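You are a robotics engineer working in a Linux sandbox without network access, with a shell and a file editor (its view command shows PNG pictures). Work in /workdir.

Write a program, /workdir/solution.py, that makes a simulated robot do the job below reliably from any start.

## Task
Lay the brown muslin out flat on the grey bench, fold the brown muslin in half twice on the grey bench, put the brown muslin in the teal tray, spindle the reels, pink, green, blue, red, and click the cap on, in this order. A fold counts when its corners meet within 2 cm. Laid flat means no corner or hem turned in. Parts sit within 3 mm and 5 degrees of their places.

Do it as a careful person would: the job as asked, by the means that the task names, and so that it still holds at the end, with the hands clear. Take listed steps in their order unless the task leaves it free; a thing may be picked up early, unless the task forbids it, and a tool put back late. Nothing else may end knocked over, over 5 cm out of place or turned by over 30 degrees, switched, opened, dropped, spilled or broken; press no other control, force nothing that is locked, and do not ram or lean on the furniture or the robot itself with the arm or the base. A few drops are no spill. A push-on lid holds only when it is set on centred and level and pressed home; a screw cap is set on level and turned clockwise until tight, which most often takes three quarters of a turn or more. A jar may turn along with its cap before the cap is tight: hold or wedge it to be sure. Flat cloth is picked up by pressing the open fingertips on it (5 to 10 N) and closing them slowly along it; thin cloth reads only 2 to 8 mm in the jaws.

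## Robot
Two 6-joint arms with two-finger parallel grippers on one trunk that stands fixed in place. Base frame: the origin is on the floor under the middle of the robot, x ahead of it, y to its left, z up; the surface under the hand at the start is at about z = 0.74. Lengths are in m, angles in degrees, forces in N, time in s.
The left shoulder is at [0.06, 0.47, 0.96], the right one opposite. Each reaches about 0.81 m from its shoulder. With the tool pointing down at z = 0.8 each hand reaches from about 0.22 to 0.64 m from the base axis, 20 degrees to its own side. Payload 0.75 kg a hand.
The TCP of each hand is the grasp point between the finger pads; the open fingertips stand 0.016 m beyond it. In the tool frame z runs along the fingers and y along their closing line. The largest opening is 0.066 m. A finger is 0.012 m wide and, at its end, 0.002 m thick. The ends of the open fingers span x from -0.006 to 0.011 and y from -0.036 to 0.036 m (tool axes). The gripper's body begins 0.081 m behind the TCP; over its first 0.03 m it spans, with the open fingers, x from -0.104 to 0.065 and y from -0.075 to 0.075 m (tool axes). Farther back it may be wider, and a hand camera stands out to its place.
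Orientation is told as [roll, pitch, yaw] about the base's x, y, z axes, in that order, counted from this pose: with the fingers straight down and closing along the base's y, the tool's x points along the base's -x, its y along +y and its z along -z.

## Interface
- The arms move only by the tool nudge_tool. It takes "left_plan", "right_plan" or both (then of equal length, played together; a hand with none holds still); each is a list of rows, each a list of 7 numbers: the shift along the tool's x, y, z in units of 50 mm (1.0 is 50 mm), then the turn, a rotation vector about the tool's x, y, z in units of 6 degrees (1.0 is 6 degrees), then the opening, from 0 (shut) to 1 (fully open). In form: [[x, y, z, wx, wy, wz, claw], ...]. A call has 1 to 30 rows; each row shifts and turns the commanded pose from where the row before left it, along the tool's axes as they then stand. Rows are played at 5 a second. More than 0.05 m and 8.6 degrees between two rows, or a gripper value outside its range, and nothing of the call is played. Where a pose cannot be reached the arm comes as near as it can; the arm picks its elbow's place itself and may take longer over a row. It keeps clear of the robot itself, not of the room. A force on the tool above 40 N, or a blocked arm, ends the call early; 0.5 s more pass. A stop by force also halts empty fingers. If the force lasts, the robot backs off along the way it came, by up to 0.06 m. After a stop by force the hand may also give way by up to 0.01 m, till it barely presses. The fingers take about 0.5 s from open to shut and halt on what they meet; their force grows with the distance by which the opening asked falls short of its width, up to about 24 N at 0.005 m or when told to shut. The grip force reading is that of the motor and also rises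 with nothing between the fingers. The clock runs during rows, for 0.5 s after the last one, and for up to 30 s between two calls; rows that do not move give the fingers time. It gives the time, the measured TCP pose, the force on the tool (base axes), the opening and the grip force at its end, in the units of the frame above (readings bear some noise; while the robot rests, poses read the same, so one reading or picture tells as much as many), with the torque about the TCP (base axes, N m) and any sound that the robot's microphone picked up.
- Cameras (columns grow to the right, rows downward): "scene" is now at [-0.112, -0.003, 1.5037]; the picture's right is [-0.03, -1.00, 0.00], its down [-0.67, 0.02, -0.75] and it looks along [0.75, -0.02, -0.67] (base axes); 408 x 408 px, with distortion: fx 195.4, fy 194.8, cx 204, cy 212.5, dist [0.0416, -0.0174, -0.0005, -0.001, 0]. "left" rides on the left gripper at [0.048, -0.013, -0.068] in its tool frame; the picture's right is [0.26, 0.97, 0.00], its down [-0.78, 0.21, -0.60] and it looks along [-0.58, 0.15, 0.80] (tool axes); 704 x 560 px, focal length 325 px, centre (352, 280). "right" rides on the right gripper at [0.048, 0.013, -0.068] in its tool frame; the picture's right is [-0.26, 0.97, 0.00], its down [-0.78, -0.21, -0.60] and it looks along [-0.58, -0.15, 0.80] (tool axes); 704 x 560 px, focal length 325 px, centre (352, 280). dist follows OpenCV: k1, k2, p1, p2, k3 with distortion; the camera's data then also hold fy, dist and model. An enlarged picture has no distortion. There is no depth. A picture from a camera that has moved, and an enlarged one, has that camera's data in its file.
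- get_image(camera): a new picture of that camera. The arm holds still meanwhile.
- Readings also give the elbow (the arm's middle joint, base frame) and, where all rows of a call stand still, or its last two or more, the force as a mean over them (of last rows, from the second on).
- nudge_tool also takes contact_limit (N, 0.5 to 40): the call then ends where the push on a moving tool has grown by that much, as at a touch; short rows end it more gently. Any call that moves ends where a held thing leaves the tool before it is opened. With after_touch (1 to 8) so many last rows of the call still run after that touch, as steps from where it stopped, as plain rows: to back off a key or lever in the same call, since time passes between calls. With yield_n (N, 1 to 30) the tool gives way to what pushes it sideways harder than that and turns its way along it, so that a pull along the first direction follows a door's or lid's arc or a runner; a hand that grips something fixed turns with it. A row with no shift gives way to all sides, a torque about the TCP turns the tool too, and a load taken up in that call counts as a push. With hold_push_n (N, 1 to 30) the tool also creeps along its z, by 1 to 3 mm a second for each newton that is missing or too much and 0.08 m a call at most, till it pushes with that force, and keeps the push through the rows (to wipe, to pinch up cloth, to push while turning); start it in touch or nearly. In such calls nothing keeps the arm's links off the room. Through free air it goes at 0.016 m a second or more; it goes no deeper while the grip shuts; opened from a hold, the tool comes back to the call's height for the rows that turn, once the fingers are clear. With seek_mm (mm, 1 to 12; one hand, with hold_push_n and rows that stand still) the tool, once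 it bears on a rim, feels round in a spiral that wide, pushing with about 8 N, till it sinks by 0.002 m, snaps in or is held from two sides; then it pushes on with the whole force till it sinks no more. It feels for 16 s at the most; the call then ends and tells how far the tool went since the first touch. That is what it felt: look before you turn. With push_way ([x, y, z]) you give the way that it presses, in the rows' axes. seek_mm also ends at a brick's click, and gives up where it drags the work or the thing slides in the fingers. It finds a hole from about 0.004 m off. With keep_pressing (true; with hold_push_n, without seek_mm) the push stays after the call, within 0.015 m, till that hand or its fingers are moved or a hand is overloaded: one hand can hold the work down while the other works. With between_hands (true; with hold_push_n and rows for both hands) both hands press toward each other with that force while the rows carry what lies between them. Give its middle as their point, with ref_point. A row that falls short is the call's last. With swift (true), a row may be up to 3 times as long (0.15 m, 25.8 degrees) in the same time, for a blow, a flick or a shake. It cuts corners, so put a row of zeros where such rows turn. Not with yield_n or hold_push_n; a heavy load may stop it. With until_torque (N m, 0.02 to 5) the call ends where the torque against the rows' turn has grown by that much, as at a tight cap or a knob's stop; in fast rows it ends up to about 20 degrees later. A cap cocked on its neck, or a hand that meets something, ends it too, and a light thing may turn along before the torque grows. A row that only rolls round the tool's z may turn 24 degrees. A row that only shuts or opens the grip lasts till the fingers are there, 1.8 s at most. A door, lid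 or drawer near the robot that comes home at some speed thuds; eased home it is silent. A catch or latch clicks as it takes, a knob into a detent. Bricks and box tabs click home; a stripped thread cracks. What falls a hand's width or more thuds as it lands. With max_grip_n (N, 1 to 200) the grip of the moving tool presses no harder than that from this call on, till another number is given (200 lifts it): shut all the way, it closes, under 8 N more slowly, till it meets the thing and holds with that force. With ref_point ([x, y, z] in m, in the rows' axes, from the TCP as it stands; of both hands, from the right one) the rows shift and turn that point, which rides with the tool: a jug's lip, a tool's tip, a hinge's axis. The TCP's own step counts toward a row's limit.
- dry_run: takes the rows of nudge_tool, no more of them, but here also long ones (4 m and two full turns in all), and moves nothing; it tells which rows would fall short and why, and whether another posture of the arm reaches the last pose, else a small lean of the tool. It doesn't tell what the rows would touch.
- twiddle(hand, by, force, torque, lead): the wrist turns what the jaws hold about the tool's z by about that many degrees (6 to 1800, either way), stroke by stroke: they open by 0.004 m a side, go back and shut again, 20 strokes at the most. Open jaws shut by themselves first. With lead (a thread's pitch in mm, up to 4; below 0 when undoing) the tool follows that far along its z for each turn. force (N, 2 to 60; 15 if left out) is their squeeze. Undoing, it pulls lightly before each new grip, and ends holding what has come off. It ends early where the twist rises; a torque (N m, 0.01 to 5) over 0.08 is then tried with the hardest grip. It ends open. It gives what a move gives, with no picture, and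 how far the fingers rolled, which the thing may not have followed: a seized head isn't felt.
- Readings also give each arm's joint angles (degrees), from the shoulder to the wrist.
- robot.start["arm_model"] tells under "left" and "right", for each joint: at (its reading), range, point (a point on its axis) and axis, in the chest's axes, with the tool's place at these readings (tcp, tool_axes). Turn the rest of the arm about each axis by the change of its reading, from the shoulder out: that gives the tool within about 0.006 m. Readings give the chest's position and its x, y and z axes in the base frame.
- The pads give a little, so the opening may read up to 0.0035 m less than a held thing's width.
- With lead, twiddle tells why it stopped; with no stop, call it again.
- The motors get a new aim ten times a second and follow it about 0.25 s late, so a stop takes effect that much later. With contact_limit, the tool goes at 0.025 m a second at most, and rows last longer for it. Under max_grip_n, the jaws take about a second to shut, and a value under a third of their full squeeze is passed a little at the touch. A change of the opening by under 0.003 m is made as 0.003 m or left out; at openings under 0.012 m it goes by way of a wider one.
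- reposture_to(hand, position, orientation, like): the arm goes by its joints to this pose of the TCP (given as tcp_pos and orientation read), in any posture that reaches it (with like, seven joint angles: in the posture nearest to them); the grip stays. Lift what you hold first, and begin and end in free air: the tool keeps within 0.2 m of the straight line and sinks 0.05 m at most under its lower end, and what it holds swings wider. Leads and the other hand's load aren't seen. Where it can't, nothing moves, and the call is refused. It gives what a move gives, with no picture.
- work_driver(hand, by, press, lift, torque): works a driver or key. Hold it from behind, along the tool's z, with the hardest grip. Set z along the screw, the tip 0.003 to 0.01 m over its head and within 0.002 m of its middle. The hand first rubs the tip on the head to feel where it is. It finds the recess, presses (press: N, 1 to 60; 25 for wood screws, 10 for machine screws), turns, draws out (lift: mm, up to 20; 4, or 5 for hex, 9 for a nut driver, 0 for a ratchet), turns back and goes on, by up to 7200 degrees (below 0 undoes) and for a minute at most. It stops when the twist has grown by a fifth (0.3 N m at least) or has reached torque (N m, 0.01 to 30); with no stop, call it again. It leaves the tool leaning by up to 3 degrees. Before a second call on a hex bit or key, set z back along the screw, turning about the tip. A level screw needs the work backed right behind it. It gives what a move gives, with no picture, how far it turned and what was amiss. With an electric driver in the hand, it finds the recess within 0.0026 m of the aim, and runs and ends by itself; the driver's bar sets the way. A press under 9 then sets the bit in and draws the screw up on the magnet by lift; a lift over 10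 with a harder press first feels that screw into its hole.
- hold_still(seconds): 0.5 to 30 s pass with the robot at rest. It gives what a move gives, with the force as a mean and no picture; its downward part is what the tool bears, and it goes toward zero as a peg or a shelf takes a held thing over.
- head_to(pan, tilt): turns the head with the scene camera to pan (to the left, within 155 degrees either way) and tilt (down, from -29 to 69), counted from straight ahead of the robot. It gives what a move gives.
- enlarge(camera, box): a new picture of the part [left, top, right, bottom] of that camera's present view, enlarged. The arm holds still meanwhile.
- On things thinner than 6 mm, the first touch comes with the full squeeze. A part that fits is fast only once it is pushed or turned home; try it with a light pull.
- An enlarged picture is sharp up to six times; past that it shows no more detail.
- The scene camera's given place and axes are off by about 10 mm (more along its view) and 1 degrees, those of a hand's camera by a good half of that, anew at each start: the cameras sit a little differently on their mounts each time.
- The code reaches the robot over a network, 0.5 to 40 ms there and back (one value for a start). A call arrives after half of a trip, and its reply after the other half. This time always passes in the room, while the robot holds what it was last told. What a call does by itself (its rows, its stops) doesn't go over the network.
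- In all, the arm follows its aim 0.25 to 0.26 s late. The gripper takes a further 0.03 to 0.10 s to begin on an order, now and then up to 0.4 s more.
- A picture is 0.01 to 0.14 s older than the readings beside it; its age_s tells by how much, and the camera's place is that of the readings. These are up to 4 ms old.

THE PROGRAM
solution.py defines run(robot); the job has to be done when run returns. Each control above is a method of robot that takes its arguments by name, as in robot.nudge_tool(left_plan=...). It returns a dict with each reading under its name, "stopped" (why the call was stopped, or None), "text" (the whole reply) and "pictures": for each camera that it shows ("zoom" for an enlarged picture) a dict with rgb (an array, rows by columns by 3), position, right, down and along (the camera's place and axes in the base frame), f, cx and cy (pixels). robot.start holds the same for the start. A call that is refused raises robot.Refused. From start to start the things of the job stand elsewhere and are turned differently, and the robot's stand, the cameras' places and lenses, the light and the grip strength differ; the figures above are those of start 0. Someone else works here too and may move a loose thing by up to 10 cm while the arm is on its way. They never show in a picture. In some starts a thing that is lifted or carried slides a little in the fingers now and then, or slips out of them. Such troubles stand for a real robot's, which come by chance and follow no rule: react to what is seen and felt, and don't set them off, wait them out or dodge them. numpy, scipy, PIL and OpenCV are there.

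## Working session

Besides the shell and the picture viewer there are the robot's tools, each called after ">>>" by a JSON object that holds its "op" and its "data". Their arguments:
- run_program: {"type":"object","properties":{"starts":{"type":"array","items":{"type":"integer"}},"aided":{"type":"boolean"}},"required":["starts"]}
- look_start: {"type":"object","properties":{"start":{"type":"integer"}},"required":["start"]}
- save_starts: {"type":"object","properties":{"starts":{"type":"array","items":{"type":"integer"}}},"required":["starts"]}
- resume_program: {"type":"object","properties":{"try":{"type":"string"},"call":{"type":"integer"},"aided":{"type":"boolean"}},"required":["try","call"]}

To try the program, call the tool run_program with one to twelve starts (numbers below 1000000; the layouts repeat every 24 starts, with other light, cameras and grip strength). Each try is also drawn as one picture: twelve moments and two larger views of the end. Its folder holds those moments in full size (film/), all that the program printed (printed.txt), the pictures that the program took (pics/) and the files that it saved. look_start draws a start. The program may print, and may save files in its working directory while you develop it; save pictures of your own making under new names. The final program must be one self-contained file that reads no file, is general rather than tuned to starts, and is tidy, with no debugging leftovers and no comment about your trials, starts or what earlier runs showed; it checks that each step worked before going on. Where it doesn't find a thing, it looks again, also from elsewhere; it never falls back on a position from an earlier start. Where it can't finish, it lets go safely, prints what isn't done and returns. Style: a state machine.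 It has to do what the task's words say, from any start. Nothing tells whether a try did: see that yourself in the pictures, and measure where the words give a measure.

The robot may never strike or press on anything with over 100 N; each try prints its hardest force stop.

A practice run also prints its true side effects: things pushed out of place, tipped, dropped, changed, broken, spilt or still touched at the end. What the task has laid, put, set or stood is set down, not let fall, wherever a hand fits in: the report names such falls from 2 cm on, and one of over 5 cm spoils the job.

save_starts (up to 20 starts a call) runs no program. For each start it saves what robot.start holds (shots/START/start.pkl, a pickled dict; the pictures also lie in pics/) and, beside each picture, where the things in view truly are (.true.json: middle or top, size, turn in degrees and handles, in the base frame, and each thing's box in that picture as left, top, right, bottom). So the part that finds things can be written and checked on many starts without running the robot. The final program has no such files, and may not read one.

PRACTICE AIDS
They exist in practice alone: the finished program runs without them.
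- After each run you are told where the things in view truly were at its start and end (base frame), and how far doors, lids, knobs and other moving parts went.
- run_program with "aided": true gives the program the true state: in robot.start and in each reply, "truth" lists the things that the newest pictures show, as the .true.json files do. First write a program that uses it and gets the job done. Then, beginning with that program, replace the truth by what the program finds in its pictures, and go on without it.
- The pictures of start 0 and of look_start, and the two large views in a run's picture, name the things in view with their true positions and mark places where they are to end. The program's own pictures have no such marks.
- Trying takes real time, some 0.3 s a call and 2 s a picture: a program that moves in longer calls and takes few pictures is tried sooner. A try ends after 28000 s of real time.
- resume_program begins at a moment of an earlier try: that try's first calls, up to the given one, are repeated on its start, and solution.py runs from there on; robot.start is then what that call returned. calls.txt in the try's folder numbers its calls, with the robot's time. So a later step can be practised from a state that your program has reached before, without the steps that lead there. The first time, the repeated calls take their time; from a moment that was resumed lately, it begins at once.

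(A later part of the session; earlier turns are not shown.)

```bash
cd /workdir && wc -l src/*.py && cat src/y_job.py src/z_run.py
```

```text
   328 src/a_geometry.py
   143 src/b_rig.py
   348 src/c_vision.py
   250 src/d_calibration.py
    73 src/e_handling.py
   136 src/f_parts.py
   633 src/g_muslin.py
   437 src/h_spindle.py
   195 src/y_job.py
     6 src/z_run.py
  2549 total


# ---------------------------------------------------------------- the job

class Job:
    """The state machine. Each state does or checks one step, and names the state that follows."""

    # State: how often it may be entered, the state that follows trouble in it, and the first step that is not done in it.
    STATES = {"survey": (3, "survey", 0), "move_tray_aside": (50, "move_tray_aside", 0), "spread": (30, "spread", 0),
              "fold_once": (12, "spread", 1), "fold_twice": (12, "spread", 1), "fetch_tray": (16, "fetch_tray", 2),
              "stow": (8, "check_tray", 2), "check_tray": (12, "check_tray", 2), "move_tray_back": (6, "move_tray_back", 3),
              "find_spindle": (4, "find_spindle", 4), "thread_reel": (24, "check_reel", 4), "check_reel": (30, "check_reel", 4),
              "put_cap_on": (14, "check_cap", 5), "check_cap": (18, "check_cap", 5)}
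    STEPS = ("laying the muslin flat", "folding it twice", "putting it in the tray", "putting the tray back",
             "spindling the reels", "clicking the cap on")

    def __init__(self, robot):
        self.rig = Rig(robot)
        self.state, self.visits = "survey", dict.fromkeys(self.STATES, 0)
        self.muslin = self.spindle = self.tray = self.tray_home = None
        self.trouble, self.taken_off = None, False

    def step(self):
        state = self.state
        most, fallback, _ = self.STATES[state]
        self.visits[state] += 1
        if self.visits[state] > most:
            self.give_up()
            return
        try:
            self.state = getattr(self, state)()
        except Trouble as trouble:
            log('TROUBLE', state, trouble)  #D
            self.state, self.trouble = fallback, trouble
            self.let_go()

    def let_go(self):
        """Set down what the hands hold and take them away, as far as that can be done."""
        phase = self.STATES[self.state][2]
        actions = [] if self.muslin is None else [self.muslin.put_down] if phase < 4 else [self.spindle.put_away]
        for action in actions + [lambda: withdraw(self.rig)]:
            with contextlib.suppress(Trouble):
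                action()

    def give_up(self):
        self.let_go()
        print(f"Gave up in '{self.state}' ({self.trouble}). Not done:", "; ".join(self.STEPS[self.STATES[self.state][2]:]))
        self.state = "done"

    # -- getting ready

    def survey(self):
        rig = self.rig
        rig.call("head_to", pan=0, tilt=48)
        rig.move(PARKED, opening={h: FULL_OPENING for h in HANDS})
        rig.scene = View(rig.call("get_image", camera="scene")["pictures"]["scene"])
        survey = Survey(rig)
        survey.take_pictures()
        agreement = survey.solve()
        if min(agreement.values()) < 0.55:
            for errors in (rig.scene_error, *(arm.errors for arm in rig.arms.values())):
                errors[:] = 0.0
            raise Trouble("the cameras do not agree")
        log(agreement, survey.board, survey.tray, survey.bench)  #D
        rig.scene = rig.scene.moved(rig.scene.place + rig.scene_error[:3], turn(rig.scene_error[3:]) @ rig.scene.axes)
        rig.board = self.board = survey.board  #D
        front, right = survey.bench[0], survey.board[1] + 0.17
        self.spindle = Spindle(rig, survey.board, front, guess_spindle(survey.shots[1]["view"], survey.board),
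                               {name: hole - UP * REEL_HEIGHT / 2 for name, hole in survey.holes.items()})
        self.muslin = Muslin(rig, front, right, self.spindle.posts())
        return "move_tray_aside"

    def tray_is_at(self, place):
        zone = at_height([[0.2, -0.1], [0.2, 0.75], [0.75, 0.2]], BENCH_Z)
        self.tray = find_tray(self.rig.scene_view(zone))
        log('  tray', f3(self.tray), 'true', f3(gauge(self, TRUTH['teal tray']['centre'])) if TRUTH else '')  #D
        return norm((self.tray - place)[:2]) < 0.012 and abs(self.tray[2] - place[2]) < 6

    def move_tray_aside(self):
        """The tray stands where the muslin is to lie, so it is slid out of the way for a while."""
        aside = np.array([self.muslin.front + 0.135, self.muslin.right + 0.67, 0.0])
        if self.tray_is_at(aside):
            return "spread"
        tray, rest, sheet = self.tray, aside[1] - self.tray[1], self.muslin.see()
        if np.abs((sheet.edge - tray[:2]) @ turn(UP * np.radians(tray[2]))[:2, :2]).max(1).min() < TRAY_SIZE / 2 + 0.006 \
                and not self.taken_off:
            self.muslin.take_off(sheet, tray)
            self.taken_off = True
            return "move_tray_aside"
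        self.taken_off = False
        slide_tray(self.rig, tray, [np.array([aside[0], tray[1] + share * rest, turned * tray[2]])
                                    for share, turned in ((0.12, 0.5), (0.33, 0.0), (1.0, 0.0))])
        self.tray_home = tray if self.tray_home is None else self.tray_home
        return "move_tray_aside"

    # -- the muslin

    def spread(self):
        sheet = self.muslin.see()
        if self.muslin.lies_ready(sheet):
            self.muslin.moves.clear()
            return "fold_once"
        self.trouble = "the muslin does not lie flat"
        self.muslin.open_further(sheet)
        return "move_tray_aside"

    def fold_once(self):
        sheet = self.muslin.see()
        if not self.muslin.lies_ready(sheet):
            raise Trouble("the muslin no longer lies flat")
        self.muslin.fold_once(sheet)
        return "fold_twice"

    def fold_twice(self):
        sheet = self.muslin.see()
        if not self.muslin.is_folded(sheet, 1):
            raise Trouble("the corners of the first fold do not meet")
        self.muslin.fold_twice(sheet)
        return "fetch_tray"

    def fetch_tray(self):
        """Both hands reach the tray only close beside the folded muslin."""
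        sheet = self.muslin.see()
        if not self.muslin.is_folded(sheet, 2):
            self.trouble = "the corners of the second fold do not meet"
            return "move_tray_aside"
        beside = np.array([TRAY_WITHIN_REACH, sheet.edge[:, 1].max() + TRAY_SIZE / 2 + 0.01, 0.0])
        if self.tray_is_at(beside):
            return "stow"
        slide_tray(self.rig, self.tray, [beside])
        return "fetch_tray"

    def stow(self):
        self.muslin.lay_in_tray(self.muslin.see(), self.tray)
        return "check_tray"

    def check_tray(self):
        self.tray_is_at(self.tray)
        try:
            sheet = self.muslin.see_in_tray(self.tray)
        except Trouble:
            return "fetch_tray"
        if self.muslin.is_folded(sheet, 2, slack=0.016):
            return "move_tray_back"
        self.trouble = "the muslin does not lie folded in the tray"
        return "move_tray_aside"

    def move_tray_back(self):
        if self.tray_is_at(self.tray_home):
            log('home', f3(tcorners(self.rig)) if TRUTH else '')  #D
            return "find_spindle"
        slide_tray(self.rig, self.tray, [self.tray_home])
        return "move_tray_back"

    # -- the reels and the cap

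    def next_reel(self):
        return list(REEL_RADIUS)[len(self.spindle.threaded)]

    def find_spindle(self):
        self.spindle.see_tip()
        return "thread_reel"

    def thread_reel(self):
        if not self.spindle.pick_up(self.next_reel()):
            self.spindle.set_down()
            return "thread_reel"
        self.spindle.thread()
        return "check_reel"

    def check_reel(self):
        name = self.next_reel()
        if self.spindle.top_reel(self.spindle.see_tip(), len(self.spindle.threaded) + 1) is not None:
            self.spindle.threaded.append(name)
            self.spindle.places.pop(name, None)
        return "put_cap_on" if len(self.spindle.threaded) == len(REEL_RADIUS) else "thread_reel"

    def put_cap_on(self):
        self.spindle.see_tip(CAP_TURN)
        if not self.spindle.pick_up("cap"):
            self.spindle.set_down()
            return "put_cap_on"
        self.spindle.click_on()
        return "check_cap"

    def check_cap(self):
        gap = self.spindle.cap_gap()
        if gap is None:
            return "put_cap_on"
        if gap > 0.003:
            self.trouble = "the cap is not home"
            self.spindle.press_cap(gap)
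            return "check_cap"
        park(self.rig)
        return "done"


def run(robot):
    job = Job(robot)
    while job.state != "done":
        job.step()
```

```bash
cd /workdir && sed -n 1,420p src/g_muslin.py
```

```text
# ---------------------------------------------------------------- the muslin

# The open fingers of a grip stand on both sides of a tip ("across"), on the cloth ("on"), or just inside a straight "edge".
Grip = namedtuple("Grip", "kind target spot axes opening")

PINCH_OPENING, PINCH_PRESS = 0.042, 6.0
BITE = 0.017            # a corner sticks out that far beyond a grip across it
EDGE_INSET = 0.012      # a grip at an edge lies that far inside it
TOP_INSET = 0.025       # and that far where it is to take the top layer alone
FLAP = 0.06             # a pinch leaves a kink, so it keeps that far from the corners
CLOSE_SPAN = 0.152      # between the fingertips, when they hold the second crease
CLOSE_LEAN = 24.0       # the right hand then leans that far, to leave room for the left
PAIR_REACH = 0.232      # the farthest to the left that both hands reach so
STRIP_WITHIN_REACH = 0.267      # the least x at which the right hand so reaches the hems
FOUR_LAYERS = 0.0024, 0.0075    # what they read in the jaws; more is a fold that stands crosswise and holds them apart
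PLEAT_PULL = 0.05       # the crease is drawn that far along the bench to raise a pleat
PLEAT_TAKE_UP = 0.047   # a pleat that stands at the middle of the hems shortens them by at least that much
# Opening and height of fingers that close in on a pleat.
PLEAT_FUNNEL = ((0.05, 0.024), (0.034, 0.021), (0.022, 0.017), (0.015, 0.013))
# Distance still to go and height of a hand that lays a hanging cloth out behind it, in cloth lengths.
LAY_ROUTE = ((1.15, 1.06), (1.15, 0.92), (0.8, 0.85), (0.57, 0.64), (0.36, 0.43), (0.18, 0.22), (0.06, 0.1), (0.0, 0.055))
# Share of the way and height of a hand that trails a hanging cloth out.
TRAIL_ROUTE = ((0.0, 0.46), (0.15, 0.42), (0.4, 0.33), (0.65, 0.24), (0.85, 0.17), (1.0, 0.11))
# Distance from the bench's front edge, height and tilt of hands that lay the cloth out toward that edge, its flap beyond it.
FLAT_ROUTE = ((0.32, 0.31, 0), (0.32, 0.27, 0), (0.21, 0.25, 0), (0.14, 0.19, -5), (0.07, 0.125, -15), (0.01, 0.08, -25),
              (-0.025, 0.055, -30), (-0.025, 0.018, -30))
# Distance from the bench's front edge and height of hands that hang the cloth before that edge and draw it up over it.
OPEN_DRAPE = ((0.07, 0.33), (0.02, 0.35), (-0.05, 0.35)), ((-0.05, 0.2), (0.05, 0.18), (0.14, 0.135), (0.24, 0.07), (0.3, 0.03), (0.325, 0.014))
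FOLDED_DRAPE = ((0.07, 0.21), (-0.04, 0.21), (-0.04, 0.1)), ((0.03, 0.085), (0.1, 0.05), (0.155, 0.025), (0.175, 0.01))
# The same for the twice folded cloth, at the bench's edge and at the tray's wall, with the tilt of the right hand.
SQUARE_DRAPE = ((-0.035, 0.2, 0), (-0.035, 0.1, 0)), ((0.03, 0.088, 0), (0.1, 0.05, -12), (0.15, 0.025, -25), (0.172, 0.011, -25))
TRAY_DRAPE = ((-0.035, 0.23, 0), (-0.035, 0.13, 0)), ((0.03, 0.118, 0), (0.1, 0.08, 0), (0.165, 0.043, 0), (0.2, 0.016, 0))


def bench_pose(spot, axes, rise=0.0):
    """The pose with the fingertips that far above the spot."""
    return tip_pose(at_height(spot, BENCH_Z + 0.002 + rise + FINGERTIP_HALF_WIDTH * abs(axes[2, 0])), axes)


def tilted(axes, degrees):
    """The axes turned so that the fingers point that much farther ahead of the robot."""
    return turn([0.0, -np.radians(degrees), 0.0]) @ axes


def hover_pose(grip):
    """The pose from which the hand's camera sees the spot of the grip."""
    return bench_pose(grip.spot - 0.04 * grip.axes[:2, 2], grip.axes, 0.05)


class Muslin:
    """Spreading, folding and carrying the muslin on the free part of the bench."""

    def __init__(self, rig, front, right, posts):
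        self.rig, self.front, self.right, self.posts = rig, front, right, posts
        self.place = np.array([front + 0.032, max(right + 0.02, -0.04)])    # of the near right corner, laid flat
        self.square_middle = min(right + 0.088, 0.03)                       # y of the hands that lay the second fold down
        self.near = np.array([front + 0.2, right + 0.15])
        self.chance = np.random.default_rng(0)
        self.moves = []         # what has been tried since the cloth was last opened up or lay flat

    # -- looking

    def see(self):
        """The cloth on the free part of the bench, or else anywhere on it."""
        chart, sheet = Chart((self.front - 0.002, -0.45), (0.95, self.right + 0.75), 0.0015), None
        for size, least in (((0.46, 0.6), 0.004), ((0.46, 1.3), 0.002)):
            view = self.rig.scene_view(at_height(rectangle((self.front + 0.21, self.right + 0.2), size, 0.0), BENCH_Z))
            with contextlib.suppress(Trouble):
                sheet = Sheet(view, chart, self.near, least)
            if sheet and view.sees(at_height(sheet.edge, BENCH_Z), 5).all():
                break
        if sheet is None:
            raise Trouble("the muslin is not in sight")
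        self.near = sheet.middle
        snap(self.rig, sheet)  #D
        return sheet

    def see_close(self, hand, spot, radius=0.075):
        low = np.maximum(spot - radius, [self.front, -np.inf])
        view = self.rig.look(hand)
        save(f'h{self.rig.ncall:03d}', view)  #D
        return Sheet(view, Chart(low, spot + radius, radius / 110), spot, 0.0006)

    @staticmethod
    def lies_open(tip):
        """Whether a corner is square and whole, rather than turned in."""
        return abs(tip.angle - 90) < 9 and tip.crooked < 0.007 and tip.blunt < 0.0115

    def is_flat(self, sheet):
        tips = sheet.corners(0.15)
        sides = [norm(a.corner - b.corner) for a, b in zip(tips, tips[1:] + tips[:1])]
        return all(map(self.lies_open, tips)) and min(sides) > CLOTH_SIDE - 0.018 and sheet.share > 0.95

    def is_flat_but_near(self, sheet):
        """Whether the cloth lies flat as far as it lies on the bench, but hangs over its edge."""
        _, right, left, _ = sheet.corners(0.12)
        hem, reach = left.corner - right.corner, (left.corner[0] + right.corner[0]) / 2 - self.front
        return (self.lies_open(left) and self.lies_open(right) and sheet.edge[:, 0].min() <= self.front + 0.003
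                and norm(hem) > CLOTH_SIDE - 0.017 and abs(heading(hem) - 90) < 12 and sheet.share > 0.96 * min(reach / CLOTH_SIDE, 1.0)
                and 0.22 < min(left.corner[0], right.corner[0]) - self.front < CLOTH_SIDE + 0.012)

    @staticmethod
    def is_strip(sheet):
        """Whether the cloth lies folded once, if not well or with a pleat across it."""
        near_right, far_right, far_left, near_left = (tip.corner for tip in sheet.corners())
        return (0.37 < sheet.share < 0.58 and norm(far_left - far_right) > 0.26 and abs(heading(far_left - far_right) - 90) < 25
                and max(abs(norm(end) - CLOTH_SIDE / 2) for end in (far_left - near_left, far_right - near_right)) < 0.025)

    def see_in_tray(self, tray):
        corners = rectangle(tray[:2], np.full(2, TRAY_SIZE - 0.008), tray[2])
        view = self.rig.scene_view(at_height(corners, BENCH_Z), 0.02)
        sheet = Sheet(view, Chart(corners.min(0), corners.max(0), 0.001), tray, 0.004, TRAY_FLOOR)
        snap(self.rig, sheet)  #D
        return sheet

    @staticmethod
    def is_folded(sheet, times, slack=0.0):
        """Whether the outline is that of the cloth folded so many times, edge on edge, with its crease across the bench."""
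        tips = sheet.corners()
        over = np.array([norm(a.corner - b.corner) for a, b in zip(tips, tips[1:] + tips[:1])]) - np.tile(
            [CLOTH_SIDE / 2, CLOTH_SIDE / times], 2)
        log('   folded', times, f3(over * 1000, 0), f3(sheet.share * 2 ** times, 2))  #D
        return (all(abs(tip.angle - 90) < 28 and tip.blunt < 0.014 for tip in tips) and -0.018 - slack < over.min()
                and over.max() < 0.013 + slack and sheet.share * 2 ** times < 1.12)

    def lies_ready(self, sheet):
        """Whether the cloth lies flat, and where both hands can fold it."""
        return self.is_flat(sheet) and sheet.edge[:, 0].min() > self.front + 0.003 and all(self.side_grips(sheet).values())

    # -- taking hold

    def fits(self, hand, spot, axes, opening):
        fingers, pose = spot + np.outer((1, -1), opening / 2 * axes[:2, 1]), bench_pose(spot, axes)
        return (fingers[:, 0].min() > self.front + 0.002 and fingers[:, 1].min() > self.right - 0.065
                and platform_gap(pose) > 0.004 and all(clearance(hand, pose, width, self.posts) > 0.006 for width in (opening, opening / 2, 0)))

    def plan_grip(self, hand, sheet, target, yaw=None):
        """The cost of the best way for that hand to pinch the cloth at the target, and that grip; or None."""
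        arm, options = self.rig.arms[hand], []
        wanted = arm.heading_to(target) if yaw is None else yaw
        for turned in range(-60, 61, 15):
            spot = sheet.pinch_spot(target, wanted + turned, PINCH_OPENING)
            axes = None if spot is None else arm.level_grip(at_height(spot, BENCH_Z), wanted + turned)
            if axes is not None and self.fits(hand, spot, axes, PINCH_OPENING):
                options.append((abs(turned) / (100 if yaw is None else 30) + 100 * norm(spot - target) + (lean_of(axes) / 25) ** 2,
                                Grip("on", target, spot, axes, PINCH_OPENING)))
        return min(options, key=lambda option: option[0], default=None)

    @staticmethod
    def straddles(sheet, tip, yaw):
        """Spots and openings for a grip across the tip, the best first."""
        ways = ((sheet.straddle_spot(tip, yaw, opening, share * BITE), opening)
                for share in (1.0, 0.85, 0.7) for opening in (0.064, 0.054))
        return ((spot, opening) for spot, opening in ways if spot is not None)

    def plan_tip(self, hand, sheet, tip):
        """Like plan_grip, for a grip across the tip or else as near to it as can be."""
        arm, options = self.rig.arms[hand], [self.plan_grip(hand, sheet, tip.point)]
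        for turned in range(-110, 111, 10):
            yaw = arm.heading_to(tip.point) + turned
            askew = abs(wrap(yaw - heading(tip.inward), 180))
            for rank, (spot, opening) in enumerate(self.straddles(sheet, tip, yaw) if askew < 35 else ()):
                axes = arm.level_grip(at_height(spot, BENCH_Z), yaw)
                if axes is not None and self.fits(hand, spot, axes, opening):
                    options.append((askew / 40 + abs(turned) / 150 + rank / 5 + (lean_of(axes) / 25) ** 2,
                                    Grip("across", tip.point, spot, axes, opening)))
                    break
        return min(filter(None, options), key=lambda option: option[0], default=None)

    def edge_grip(self, hand, point, inward, yaw, inset=EDGE_INSET):
        """The grip just inside that point of an edge, or None."""
        spot = point + inset * inward
        axes = self.rig.arms[hand].level_grip(at_height(spot, BENCH_Z), yaw)
        if axes is None or not self.fits(hand, spot, axes, PINCH_OPENING):
            return None
        return Grip("edge", point, spot, axes, PINCH_OPENING)

    def side_grips(self, sheet, along=None, inset=EDGE_INSET):
        """The grips on the left and the right hem, that far from the near corners or else in the middle."""
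        near_right, far_right, far_left, near_left = sheet.corners()
        if along is None:
            points = {"left": (near_left.corner + far_left.corner) / 2, "right": (near_right.corner + far_right.corner) / 2}
        else:
            points = {"left": sheet.beside(near_left.index, -along), "right": sheet.beside(near_right.index, along)}
        return {h: self.edge_grip(h, points[h], inward, heading(inward), inset)
                for h in HANDS for inward in [unit(points[OTHER[h]] - points[h])]}

    def hover(self, grips):
        travel(self.rig, {h: hover_pose(g) for h, g in grips.items()}, 0.86, opening={h: FULL_OPENING for h in grips}, step=0.045)

    def aim(self, hand, grip):
        """The grip as the hand's own camera sees it from just above."""
        sheet = self.see_close(hand, grip.spot)
        if grip.kind == "edge":
            shift = sheet.edge_shift(grip.target, unit(grip.spot - grip.target), 0.0, 0.024)
            return grip._replace(target=grip.target + shift, spot=grip.spot + shift)
        tips = [tip for tip in sheet.tips(0.024) if grip.kind == "across" and norm(tip.point - grip.target) < 0.03]
        for tip in sorted(tips, key=lambda tip: norm(tip.point - grip.target)):
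            for spot, opening in self.straddles(sheet, tip, yaw_of(grip.axes)):
                if self.fits(hand, spot, grip.axes, opening):
                    return grip._replace(target=tip.point, spot=spot, opening=opening)
        spot = sheet.pinch_spot(grip.spot, yaw_of(grip.axes), PINCH_OPENING)
        if spot is None or norm(spot - grip.spot) > 0.035 or not self.fits(hand, spot, grip.axes, PINCH_OPENING):
            raise Trouble("the muslin is not where it was seen")
        return grip._replace(kind="on", spot=spot, opening=PINCH_OPENING)

    def holds(self, hand):
        return self.rig.jaws[hand] == 0 and self.rig.opening(hand) > 0.0002

    def pinch(self, hand, grip, press):
        """From just above, press the open fingertips down and shut them slowly; tells whether they caught the cloth."""
        rig = self.rig
        down = bench_pose(grip.spot, grip.axes, grip.opening / 2 * abs(grip.axes[2, 1]))
        rig.move({hand: (down[0] + 0.015 * UP, grip.axes)}, within=0.002, opening={hand: grip.opening})
        if norm(rig.pose(hand)[0] - down[0]) > 0.025:
            raise Trouble("a hand did not get down to the muslin")
        rig.follow({hand: [down, rig.arms[hand].pressing_pose(*down, -0.7 * press * UP)]}, step=0.008, pressing=True)
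        rig.set_jaws({hand: grip.opening}, rows=2, **pushing_down(rig, hand, press))
        log('  pressed', grip.kind, f3(grip.spot), 'yaw', round(yaw_of(grip.axes)), st(rig, hand))  #D
        for _ in range(4):
            if not rig.set_jaws({hand: 0.0}, rows=max(1 + int(rig.jaws[hand] / 0.007), 6), **pushing_down(rig, hand, press)):
                break
            rig.jaws[hand], rig.aim[hand] = rig.opening(hand), read_pose(rig.reading, hand)
        rig.follow({hand: [bench_pose(grip.spot, grip.axes, rise) for rise in (0.0, 0.015)]}, step=0.012)
        log('  shut', st(rig, hand)); save(f'g{rig.ncall:03d}', rig.look(hand))  #D
        if not self.holds(hand):
            rig.move({hand: hover_pose(grip)}, opening={hand: FULL_OPENING})
        return self.holds(hand)

    def take(self, hand, grip):
        """Aim from above and take the cloth; gives the grip as it was made."""
        for _ in range(3):
            grip = self.aim(hand, grip)
            if self.pinch(hand, grip, PINCH_PRESS - (grip.kind == "across")):
                return grip
        raise Trouble("the fingers did not catch the muslin")

    # -- carrying

    def carry(self, routes, step=0.03, within=None):
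        """Take the cloth through waypoints (tip, axes), the hands leaning as far as their arms need."""
        rig = self.rig
        poses = {h: [reachable_pose(rig, h, tip, axes) for tip, axes in route] for h, route in routes.items()}
        stopped = rig.follow(poses, step=step) or rig.correct({h: route[-1] for h, route in poses.items()}, within)
        if stopped or not all(self.holds(hand) for hand in routes):
            raise Trouble("the muslin slipped out of the fingers")

    def glide(self, goals, step=0.035):
        """Carry the cloth straight to each hand's (tip, axes)."""
        rig, routes = self.rig, {}
        shares = np.linspace(0, 1, 2 + int(max(norm(tip - rig.tip(h)) for h, (tip, _) in goals.items()) / 0.07))[1:]
        for hand, (tip, axes) in goals.items():
            here, now, last = rig.tip(hand), rig.pose(hand)[1], reachable_pose(rig, hand, tip, axes)[1]
            routes[hand] = [(here + t * (tip - here), now @ turn(t * rotvec_of(now.T @ last))) for t in shares]
        self.carry(routes, step)

    def stretch(self, most):
        """Move the hands apart until the cloth holds them back; tells how far apart they keep it taut."""
        rig, gain = self.rig, 0.016
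        while True:
            apart = rig.tip("left") - rig.tip("right")
            if norm(apart) > most - 0.008:
                return min(norm(apart), most)
            self.carry({h: [(rig.tip(h) + SIDE[h] * 0.008 * unit(apart), rig.pose(h)[1])] for h in HANDS})
            gain, last = norm(rig.tip("left") - rig.tip("right")) - norm(apart), gain
            log('   stretch', f3(norm(apart) + gain), f3(gain), f3(rig.force('right')[1] - rig.force('left')[1], 1))  #D
            if gain + last < 0.0225:
                return norm(apart) - 0.004

    def let_go(self, hands, opening=0.04, rows=2):
        """Open the hands where they are and lift them off."""
        rig = self.rig
        rig.set_jaws({h: opening for h in hands}, rows)
        rig.follow({h: [reachable_pose(rig, h, rig.tip(h) + 0.05 * UP, rig.pose(h)[1])] for h in hands}, step=0.02)

    def release(self, hands, opening=0.04, rows=2):
        self.let_go(hands, opening, rows)
        park(self.rig, hands)

    def put_down(self):
        """Bring whatever the hands still hold of the cloth well onto the free part of the bench, and let go."""
        rig = self.rig
        holding = [h for h in HANDS if rig.jaws[h] == 0]
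        with contextlib.suppress(Trouble):
            park(rig, [OTHER[h] for h in holding if OTHER[h] not in holding])
        if any(rig.tip(h)[2] > BENCH_Z + 0.03 or rig.tip(h)[0] < self.front for h in holding):
            middle = np.mean([rig.tip(h)[:2] for h in holding], 0)
            inward = np.clip(middle, self.place + (0.1, 0.08), self.place + (0.16, 0.2)) - middle
            routes = {}
            for hand in holding:
                tip, axes = rig.tip(hand), rig.pose(hand)[1] if len(holding) == 2 else pointing(yaw_of(rig.pose(hand)[1]))
                routes[hand] = [reachable_pose(rig, hand, at_height(tip[:2] + shift, z), axes) for shift, z in (
                    (inward / 2, max(tip[2], BENCH_Z + 0.3)), (inward, max(tip[2], BENCH_Z + 0.3)), (inward + (0.05, 0.0), BENCH_Z + 0.03))]
            rig.follow(routes)
        if holding:
            self.release(holding)

    # -- spreading

    def open_further(self, sheet):
        """One step toward flat: lay the cloth flat if its near hem lies open, lay it out by any hem that shows, or open it up.

        A move that has not helped is not repeated for ever. A corner that is turned in opens only when the cloth is turned over."""
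        near_right, far_right, far_left, near_left = sheet.corners()
        hem, moves = near_left.corner - near_right.corner, self.moves
        hem_lies_open = (norm(hem) > CLOTH_SIDE - 0.02 and abs(heading(hem) - 90) < 30
                         and max(corner_doubt(near_left), corner_doubt(near_right)) < 2.5)
        corner_turned_in = moves[-1:] not in ([], ["hem"], ["open"]) and sheet.share > 0.96 and not self.is_flat(sheet)
        middle = (far_left.corner[1] + far_right.corner[1]) / 2
        if self.is_flat_but_near(sheet) and middle < self.place[1] + CLOTH_SIDE / 2 + 0.015 and moves[-2:] != ["slide"] * 2:
            moves.append("slide")
            self.slide(sheet, middle)
        elif self.is_strip(sheet) and moves.count("unfold") < 2 and all(self.side_grips(sheet, FLAP, TOP_INSET).values()):
            moves.append("unfold")
            self.lay_flat(self.take_both(self.side_grips(sheet, FLAP, TOP_INSET)), CLOTH_SIDE - 2 * TOP_INSET)
        elif (hem_lies_open and sheet.share > 0.6 and not corner_turned_in and moves[-2:] != ["flat"] * 2 and moves.count("flat") < 5
              and all(self.side_grips(sheet, FLAP).values())):
            moves.append("flat")
            grips = self.take_both(self.side_grips(sheet, FLAP))
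            self.lay_flat(grips, norm(grips["left"].spot - grips["right"].spot))
        elif sheet.share > 0.55 and moves.count("hem") < 3 and (grips := self.plan_hem(sheet)):
            moves.append("hem")
            self.take_both(grips)
            self.lay_by_hem(sheet)
        elif choice := self.choose_top_layer(sheet) or self.choose_tip(sheet, sheet.tips(), ["left"]):
            moves[:] = ["open"]
            self.open_up(sheet, self.take_one(*choice))
        else:
            self.fetch(sheet)

    def choose_top_layer(self, sheet):
        """The left hand and its pinch on the top layer of a cloth that still lies folded twice, or None."""
        if self.moves or not self.is_folded(sheet, 2, slack=0.02):
            return None
        plan = self.plan_grip("left", sheet, sheet.corners()[0].corner + (0.045, 0.035))
        return plan and ("left", plan[1])

    def choose_tip(self, sheet, tips, hands):
        """A hand and its grip at whichever of the tips looks most like a corner, or None."""
        choices = [(plan[0] / 3 + corner_doubt(tip) / 2 - 25 * norm(tip.point - sheet.middle) + self.chance.random(), hand, plan[1])
                   for tip in tips for hand in hands for plan in [self.plan_tip(hand, sheet, tip)] if plan]
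        return min(choices, key=lambda choice: choice[0])[1:] if choices else None

    def take_one(self, hand, grip):
        if grip is None:
            raise Trouble("the muslin is out of reach")
        self.hover({hand: grip})
        return self.take(hand, grip)

    def trail(self, hand, sheet, grip, first, last):
        """Hang the cloth up by the hand that holds it, and trail it out between two places, the gripped tip ahead."""
        ahead = self.rig.arms[hand].heading_to((first + last) / 2)
        yaw = yaw_of(grip.axes) + heading(first - last) - heading(grip.spot - grip.target)
        axes = pointing(ahead + np.clip(wrap(yaw - ahead), -100, 100))
        route = [(at_height(first + t * (last - first), BENCH_Z + up), axes) for t, up in TRAIL_ROUTE]
        self.glide({hand: (at_height((self.rig.tip(hand)[:2] + sheet.middle) / 2, BENCH_Z + 0.22), pointing(ahead))})
        self.glide({hand: route[0]})
        self.carry({hand: route[1:]}, step=0.025)

    def lay_down(self, hand):
        self.glide({hand: (at_height(self.rig.tip(hand), BENCH_Z + 0.03), pointing(yaw_of(self.rig.pose(hand)[1])))})
        self.release([hand])

    def fetch(self, sheet):
        """Lift the cloth with whichever hand reaches it, and lay it on the free part of the bench."""
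        choice = self.choose_tip(sheet, sheet.tips(), HANDS)
        if choice is None:
            plans = [(*plan, hand) for hand in HANDS for point in sheet.edge[::25] for plan in [self.plan_grip(hand, sheet, point)] if plan]
            choice = min(plans, key=lambda plan: plan[0] + self.chance.random())[:0:-1] if plans else ("left", None)
        grip = self.take_one(*choice)
        self.trail(choice[0], sheet, grip, *np.array([[self.front + 0.08, self.right + 0.09], [self.front + 0.26, self.right + 0.1]]))
        self.lay_down(choice[0])

    def take_crosswise(self, sheet, grip):
        """Trail the cloth out from the left hand. It then ends in a corner, and the right hand takes the far hem beside that."""
        first, last = np.array([self.front + 0.1, self.right + 0.05]), np.array([self.front + 0.21, self.right + 0.47])
        for _ in range(3):
            self.trail("left", sheet, grip, first, last)
            sheet = self.see()
            end = sheet.tip_toward(heading(first - last))
            hem = sheet.beside(end.index, 0.1) - sheet.beside(end.index, 0.04)
            plan = (self.plan_grip("right", sheet, sheet.beside(end.index, 0.075), heading(hem) - 90)
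                    or self.plan_grip("right", sheet, sheet.beside(end.index, -FLAP)))
            log('  trail', f3(norm(end.point - last)), plan and f3(plan[0]))  #D
            if plan and norm(end.point - last) > 0.3:
                self.take_one("right", plan[1])
                return
            self.lay_down("left")
            sheet = self.see()
            grip = self.take_one(*self.choose_tip(sheet, [sheet.tip_toward(heading(first - last))], ["left"]) or ("left", None))
        raise Trouble("the muslin does not trail out")

    def open_up(self, sheet, grip):
        """Lay the cloth out as a triangle; the left hand then changes over to the hem that juts out of it.

        The right hand keeps its corner hanging free, since it would stay creased if it were folded under."""
        rig = self.rig
        self.take_crosswise(sheet, grip)
        apart = np.clip(norm(rig.tip("left") - rig.tip("right")) - 0.02, 0.22, 0.38)
        axes = {h: pointing(-SIDE[h] * 35) for h in HANDS}
        self.glide({h: (np.array([self.front + 0.08, self.right + 0.22 + SIDE[h] * apart / 2, BENCH_Z + 0.3]), axes[h])
                    for h in HANDS})
        apart = self.stretch(0.43)
        lowest = {"left": 0.0, "right": FLAP + 0.02}
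        routes = {h: [(np.array([self.front + 0.31 - 0.25 * back, self.right + 0.04 + apart * (h == "left"),
                                 BENCH_Z + max(0.25 * up, lowest[h])]), axes[h]) for back, up in LAY_ROUTE] for h in HANDS}
        self.glide({h: route[0] for h, route in routes.items()})
        self.carry({h: route[1:] for h, route in routes.items()}, step=0.022)
        self.release(["left"])
        checkpoint(JOB[0], 'triangle')  #D
        sheet = self.see()
        tip = sheet.tip_toward(162).index
        inward = perp(unit(sheet.beside(tip, -0.02) - sheet.beside(tip, -0.1)))
        self.take_one("left", self.edge_grip("left", sheet.beside(tip, -FLAP), inward, heading(inward)))
        self.lay_by_hem(sheet)

    def plan_hem(self, sheet):
        """Both hands' grips beside the part of the outline that looks most like a hem, or None."""
```

```bash
cd /workdir && sed -n 420,640p src/g_muslin.py
```

```text
        """Both hands' grips beside the part of the outline that looks most like a hem, or None."""
        choices = []
        for a, b in itertools.permutations(sheet.tips(), 2):
            length, inward = norm(b.point - a.point), perp(unit(b.point - a.point))
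            bow = np.abs((sheet.arc(a.index, b.index) - a.point) @ inward).max()
            rest = sheet.arc(b.index, a.index)
            rest = rest[(rest - a.point) @ inward > FLAP - 0.005]
            if not (0.24 < length < 0.365 and bow < 0.04 and len(rest)):
                continue
            right, left = sorted((rest[0], rest[-1]), key=lambda point: point[1])
            plans = {hand: self.plan_grip(hand, sheet, point, heading(left - right) - 90)
                     for hand, point in (("left", left), ("right", right))}
            log('  hem', f3(a.point), f3(b.point), [p and f3(p[0], 1) for p in plans.values()])  #D
            if all(plans.values()) and hands_apart({h: hover_pose(grip) for h, (_, grip) in plans.items()}) > 0.03:
                doubt = abs(length - 0.338) / 0.03 + bow / 0.012 + corner_doubt(a) + corner_doubt(b) - 2 * inward[0]
                choices.append((doubt + sum(cost for cost, _ in plans.values()) / 4 + self.chance.random(),
                                {h: grip for h, (_, grip) in plans.items()}))
        return min(choices, key=lambda choice: choice[0])[1] if choices else None

    def take_both(self, grips):
        if not all(grips.values()):
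            raise Trouble("the muslin is out of reach")
        self.hover(grips)
        return {hand: self.take(hand, grip) for hand, grip in grips.items()}

    def lay_by_hem(self, sheet):
        """Hang the cloth from both hands and draw it over the bench's edge, so that its lower hem lies open."""
        rig = self.rig
        span = (rig.tip("left") - rig.tip("right"))[:2]
        apart, centre, middle = norm(span) - 0.015, rig.tip("right")[:2] + span / 2, self.place[1] + CLOTH_SIDE / 2 + 0.005
        axes = {h: pointing(np.clip(wrap(yaw_of(rig.pose(h)[1]) + 90 - heading(span)), -80, 80)) for h in HANDS}
        lifted = {h: (at_height(centre + SIDE[h] * apart / 2 * unit(span) + 0.4 * (sheet.middle - centre), BENCH_Z + 0.15),
                      pointing(yaw_of(rig.pose(h)[1]))) for h in HANDS}
        if all(rig.arms[h].leaned_to_reach(*lifted[h]) is not None for h in HANDS):
            self.glide(lifted)
        self.glide({h: (np.array([self.front + 0.12, middle + SIDE[h] * apart / 2, BENCH_Z + 0.33]), axes[h]) for h in HANDS})
        log('  lay rough', f3(apart))  #D
        self.drape(middle, self.stretch(CLOTH_SIDE - 0.03), axes, OPEN_DRAPE)
        self.release(HANDS)

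    def lay_flat(self, grips, span):
        """Lay the cloth out toward the robot, with the flap beyond the grips hanging over the edge, and draw that up."""
        apart, middle = span - 0.002, self.place[1] + CLOTH_SIDE / 2 - 0.015
        self.glide({h: (at_height(grip.spot + (0.06, 0.0), BENCH_Z + 0.16), grip.axes) for h, grip in grips.items()})
        routes = {h: [(np.array([self.front + x, middle + SIDE[h] * apart / 2, BENCH_Z + up]), tilted(pointing(-SIDE[h] * 90), tilt))
                      for x, up, tilt in FLAT_ROUTE] for h in HANDS}
        log('  lay fine', f3(apart))  #D
        self.glide({h: route[0] for h, route in routes.items()})
        self.carry({h: route[1:] for h, route in routes.items()}, step=0.022)
        checkpoint(JOB[0], 'overhang')  #D
        sheet = self.see()
        if sheet.share < 0.47:
            raise Trouble("the muslin has not opened out")
        self.slide(sheet, middle)

    def slide(self, sheet, middle):
        """Press the fingertips on the cloth behind its far corners, and slide it on until it lies well on the bench.

        The strokes draw apart a little, which keeps the cloth taut between them."""
        rig, strokes = self.rig, {}
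        for hand, behind in (("left", 0.04), ("right", 0.07)):
            side = sheet.edge[SIDE[hand] * (sheet.edge[:, 1] - middle) > 0.08]
            far = max(side[:, 0].max(initial=0.0), self.front + 0.21)
            spots = [np.array([x - behind, middle + SIDE[hand] * (CLOTH_SIDE / 2 - inset)])
                     for x, inset in zip(np.linspace(far, self.place[0] + CLOTH_SIDE, 5), (0.04, 0.029, 0.026, 0.024, 0.022))]
            axes = reachable_pose(rig, hand, at_height(spots[-1], BENCH_Z + 0.002), pointing(rig.arms[hand].heading_to(spots[2])))[1]
            strokes[hand] = [rig.arms[hand].pressing_pose(*bench_pose(spot, axes), -(2.5 + lean_of(axes) / 10) * UP) for spot in spots]
        for hand, ((place, axes), *_) in strokes.items():
            if rig.jaws[hand] == 0:
                self.let_go([hand], 0.03)
            travel(rig, {hand: (place + 0.025 * UP, axes)}, 0.83, opening={hand: 0.008})
            rig.follow({hand: [(place, axes)]}, step=0.01, pressing=True)
            log('  press', st(rig, hand))  #D
        rig.follow({h: stroke[1:] for h, stroke in strokes.items()}, step=0.012, pressing=True)
        log('  drawn', *[st(rig, h) for h in HANDS])  #D
        rig.follow({h: [(stroke[-1][0] + 0.05 * UP, stroke[-1][1])] for h, stroke in strokes.items()}, step=0.015)
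        park(rig)

    def drape(self, middle, apart, axes, route):
        """Hang the cloth in front of the bench and draw it up over the edge, which strokes its hem out."""
        for part, step in zip(route, (0.03, 0.023)):
            self.carry({h: [(np.array([self.front + x, middle + SIDE[h] * apart / 2, BENCH_Z + up]), axes[h]) for x, up in part]
                        for h in HANDS}, step)

    # -- folding

    def fold_once(self, sheet):
        """Lift the cloth by the middles of two hems, so that its halves hang together, and lay them down."""
        grips = self.take_both(self.side_grips(sheet))
        apart = min(norm(grips["left"].spot - grips["right"].spot) - 0.002, CLOTH_SIDE - 0.026)
        checkpoint(JOB[0], 'gripped')  #D
        self.carry({h: [(at_height(grip.spot, BENCH_Z + up), grip.axes) for up in (0.08, 0.2)] for h, grip in grips.items()}, 0.025)
        peek(self.rig, 'lifted')  #D
        hang, draw = FOLDED_DRAPE
        draw += ((draw[-1][0] + max(STRIP_WITHIN_REACH - self.front, 0.001), draw[-1][1]),)
        self.drape(self.right + 0.16, apart, {h: pointing(-SIDE[h] * 90) for h in HANDS}, (hang, draw))
        self.release(HANDS, 0.03, rows=4)
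        peek(self.rig, 'once')  #D

    def raise_pleat(self, sheet):
        """Pinch the middle of the first crease and draw it along the bench, which raises a pleat through both layers.

        Gives the right hand's grip at the other end of the pleat."""
        near_right, far_right, far_left, near_left = (tip.corner for tip in sheet.corners())
        crease = (far_left + far_right) / 2
        along = unit(crease - (near_left + near_right) / 2)
        left = self.take_one("left", self.edge_grip("left", crease, -along, heading(along), 0.009))
        start = self.rig.tip("left")[:2]
        self.carry({"left": [(at_height(start + way * along, BENCH_Z + 0.008), left.axes) for way in (0.0, PLEAT_PULL)]}, 0.02)
        near_right, _, _, near_left = (tip.corner for tip in self.see().corners())
        log('  pleat', f3(CLOTH_SIDE - norm(near_left - near_right)))  #D
        if CLOTH_SIDE - norm(near_left - near_right) < PLEAT_TAKE_UP:
            raise Trouble("no upright pleat has risen in the middle of the strip")
        return self.close_grip("right", (near_left + near_right) / 2, 0.015 * along, pointing(heading(along), CLOSE_LEAN), PLEAT_FUNNEL[0][0])

    def take_pleat(self, grip):
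        """Shut the right hand's fingers round the pleat without pressing on it, which would drag the top layer.

        They narrow as they come down, which stands the pleat upright, and shut at its foot."""
        rig = self.rig
        self.hover({"right": grip})
        spot = grip.spot + self.see_close("right", grip.spot).edge_shift(grip.target, unit(grip.spot - grip.target), 0.03, 0.06)
        funnel = [(*bench_pose(spot, grip.axes, rise), width) for width, rise in PLEAT_FUNNEL for _ in range(2)]
        for rise in (0.003, 0.001):
            rig.move({"right": funnel[0][:2]}, within=0.0015, opening={"right": grip.opening}, step=0.015)
            rig.play({"right": funnel[2:]})
            save(f'g{rig.ncall:03d}', rig.look("right"))  #D
            rig.move({"right": bench_pose(spot, grip.axes, rise)}, within=0.0015, step=0.005)
            rig.set_jaws({"right": 0.0})
            log('  pleat shut', st(rig, "right")); save(f'g{rig.ncall:03d}', rig.look("right"))  #D
            if FOUR_LAYERS[0] <= rig.opening("right") <= FOUR_LAYERS[1]:
                return
            rig.set_jaws({"right": funnel[-1][2]})
        raise Trouble("the fingers did not catch all layers")

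    def fold_twice(self, sheet):
        """Lift the strip by the middles of its long edges, turn it in the air and lay it down as a square.

        A pinch at the hems would take the top layer alone, so the right hand takes a pleat that the left has raised."""
        self.take_pleat(self.raise_pleat(sheet))
        peek(self.rig, 'ridge')  #D
        checkpoint(JOB[0], 'gripped2')  #D
        self.drape_square(((0.0, 0.11), (0.0, 0.2)), np.array([self.front, self.square_middle]), SQUARE_DRAPE)

    def close_grip(self, hand, target, inset, axes, opening):
        """A grip with both hands close together and turned alike."""
        axes = reachable_pose(self.rig, hand, at_height(target + inset, BENCH_Z + 0.003), axes)[1]
        return Grip("edge", target, target + inset, axes, opening)

    def take_crease(self, grips, readings):
        """Take a crease by its ends, so that the jaws read within these limits. The hands are tilted, so that one finger
        scoops it off the bench before the other touches the top layer."""
        rig, along = self.rig, unit(grips["left"].target - grips["right"].target)
        inward = perp(along)
        self.hover(grips)
        for hand, grip in grips.items():
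            for deeper in (0.0, 0.003, -0.002, 0.005):
                near, aside = self.see_close(hand, grip.target), -SIDE[hand] * along
                shift = (near.edge_shift(grip.target + 0.025 * aside, inward, 0.0, 0.02)
                         + near.edge_shift(grip.target + 0.03 * inward, aside, 0.0, 0.02))
                grips[hand] = grip = grip._replace(target=grip.target + shift, spot=grip.spot + shift)
                if self.pinch(hand, grip._replace(spot=grip.spot + deeper * inward), 4.0):
                    if readings[hand][0] <= rig.opening(hand) <= readings[hand][1]:
                        break
                    rig.move({hand: bench_pose(grip.spot, grip.axes, 0.005)}, step=0.01)
                    rig.set_jaws({hand: 0.022}, rows=2)
                    rig.move({hand: (rig.pose(hand)[0] + 0.025 * UP, grip.axes)}, step=0.02)
                    rig.move({hand: hover_pose(grip)}, opening={hand: FULL_OPENING})
            else:
                raise Trouble("the fingers did not catch the crease")
            peek(self.rig, hand, PAIRS[1])  #D
        return grips

    def lay_in_tray(self, sheet, tray):
        """Lift the square by the ends of its crease and lay it in the tray, which stands beside it."""
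        _, far_right, far_left, _ = (tip.corner for tip in sheet.corners())
        along = unit(far_left - far_right)
        inward, yaw = perp(along), heading(along)
        self.take_crease({"left": self.close_grip("left", far_left, 0.006 * inward - 0.022 * along, tilted(pointing(yaw), -10), 0.03),
                          "right": self.close_grip("right", far_right, 0.011 * inward + 0.016 * along,
                                                   tilted(pointing(yaw, CLOSE_LEAN + 2), -25), 0.034)},
                         {"left": (0.0005, FOUR_LAYERS[1]), "right": FOUR_LAYERS})
        checkpoint(JOB[0], 'gripped3')  #D
        wall = np.array([tray[0] - TRAY_SIZE / 2, min(tray[1] - 0.015, PAIR_REACH)])
        self.drape_square(((0.01, 0.05), (0.05, 0.13), (0.1, 0.23)), wall, TRAY_DRAPE)

    def drape_square(self, lift, edge, route):
        """Lift the cloth by its second crease, hang it before an edge and draw it up over that."""
        left, right = (self.rig.tip(h) for h in HANDS)
        start, yaw, apart = (left + right)[:2] / 2, heading(left - right), min(norm(left - right) - 0.002, CLOSE_SPAN)

        def carry(stations, step):
            self.carry({h: [(at_height(middle + SIDE[h] * apart / 2 * toward(way), BENCH_Z + up),
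                             tilted(pointing(way, CLOSE_LEAN), tilt) if h == "right" else pointing(way))
                            for middle, up, way, tilt in stations] for h in HANDS}, step)

        carry([(start + back * perp(toward(yaw)), up, yaw, 0) for back, up in lift], 0.023)
        peek(self.rig, 'lifted', PAIRS[1]); log('  lifted w', self.rig.opening('left'), self.rig.opening('right'), f3(self.rig.tip('left') - self.rig.tip('right'))); save(f'g{self.rig.ncall:03d}', self.rig.look('right'))  #D
        start, end = start + lift[-1][0] * perp(toward(yaw)), edge + (0.07, 0.0)
        carry([(start + t * (end - start), lift[-1][1], yaw + t * (90 - yaw), 0) for t in (0.25, 0.5, 0.75, 1.0)], 0.022)
        for part, step in zip(route, (0.03, 0.022)):
            carry([(edge + (x, 0.0), up, 90, tilt) for x, up, tilt in part], step)
        self.release(HANDS, 0.03, rows=4)
        peek(self.rig, 'laid', PAIRS[1])  #D

    def take_off(self, sheet, tray):
        """Lift the cloth off the tray."""
        posts = self.posts
        self.posts = posts + [(*point, 0.006, BENCH_Z + TRAY_HEIGHT) for point in
                              polygon_edges(rectangle(tray[:2], np.full(2, TRAY_SIZE - 0.005), tray[2]), 0.0, 22, 0.0)[0][:, :2]]
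        try:
            self.fetch(sheet)
        finally:
            self.posts = posts
```

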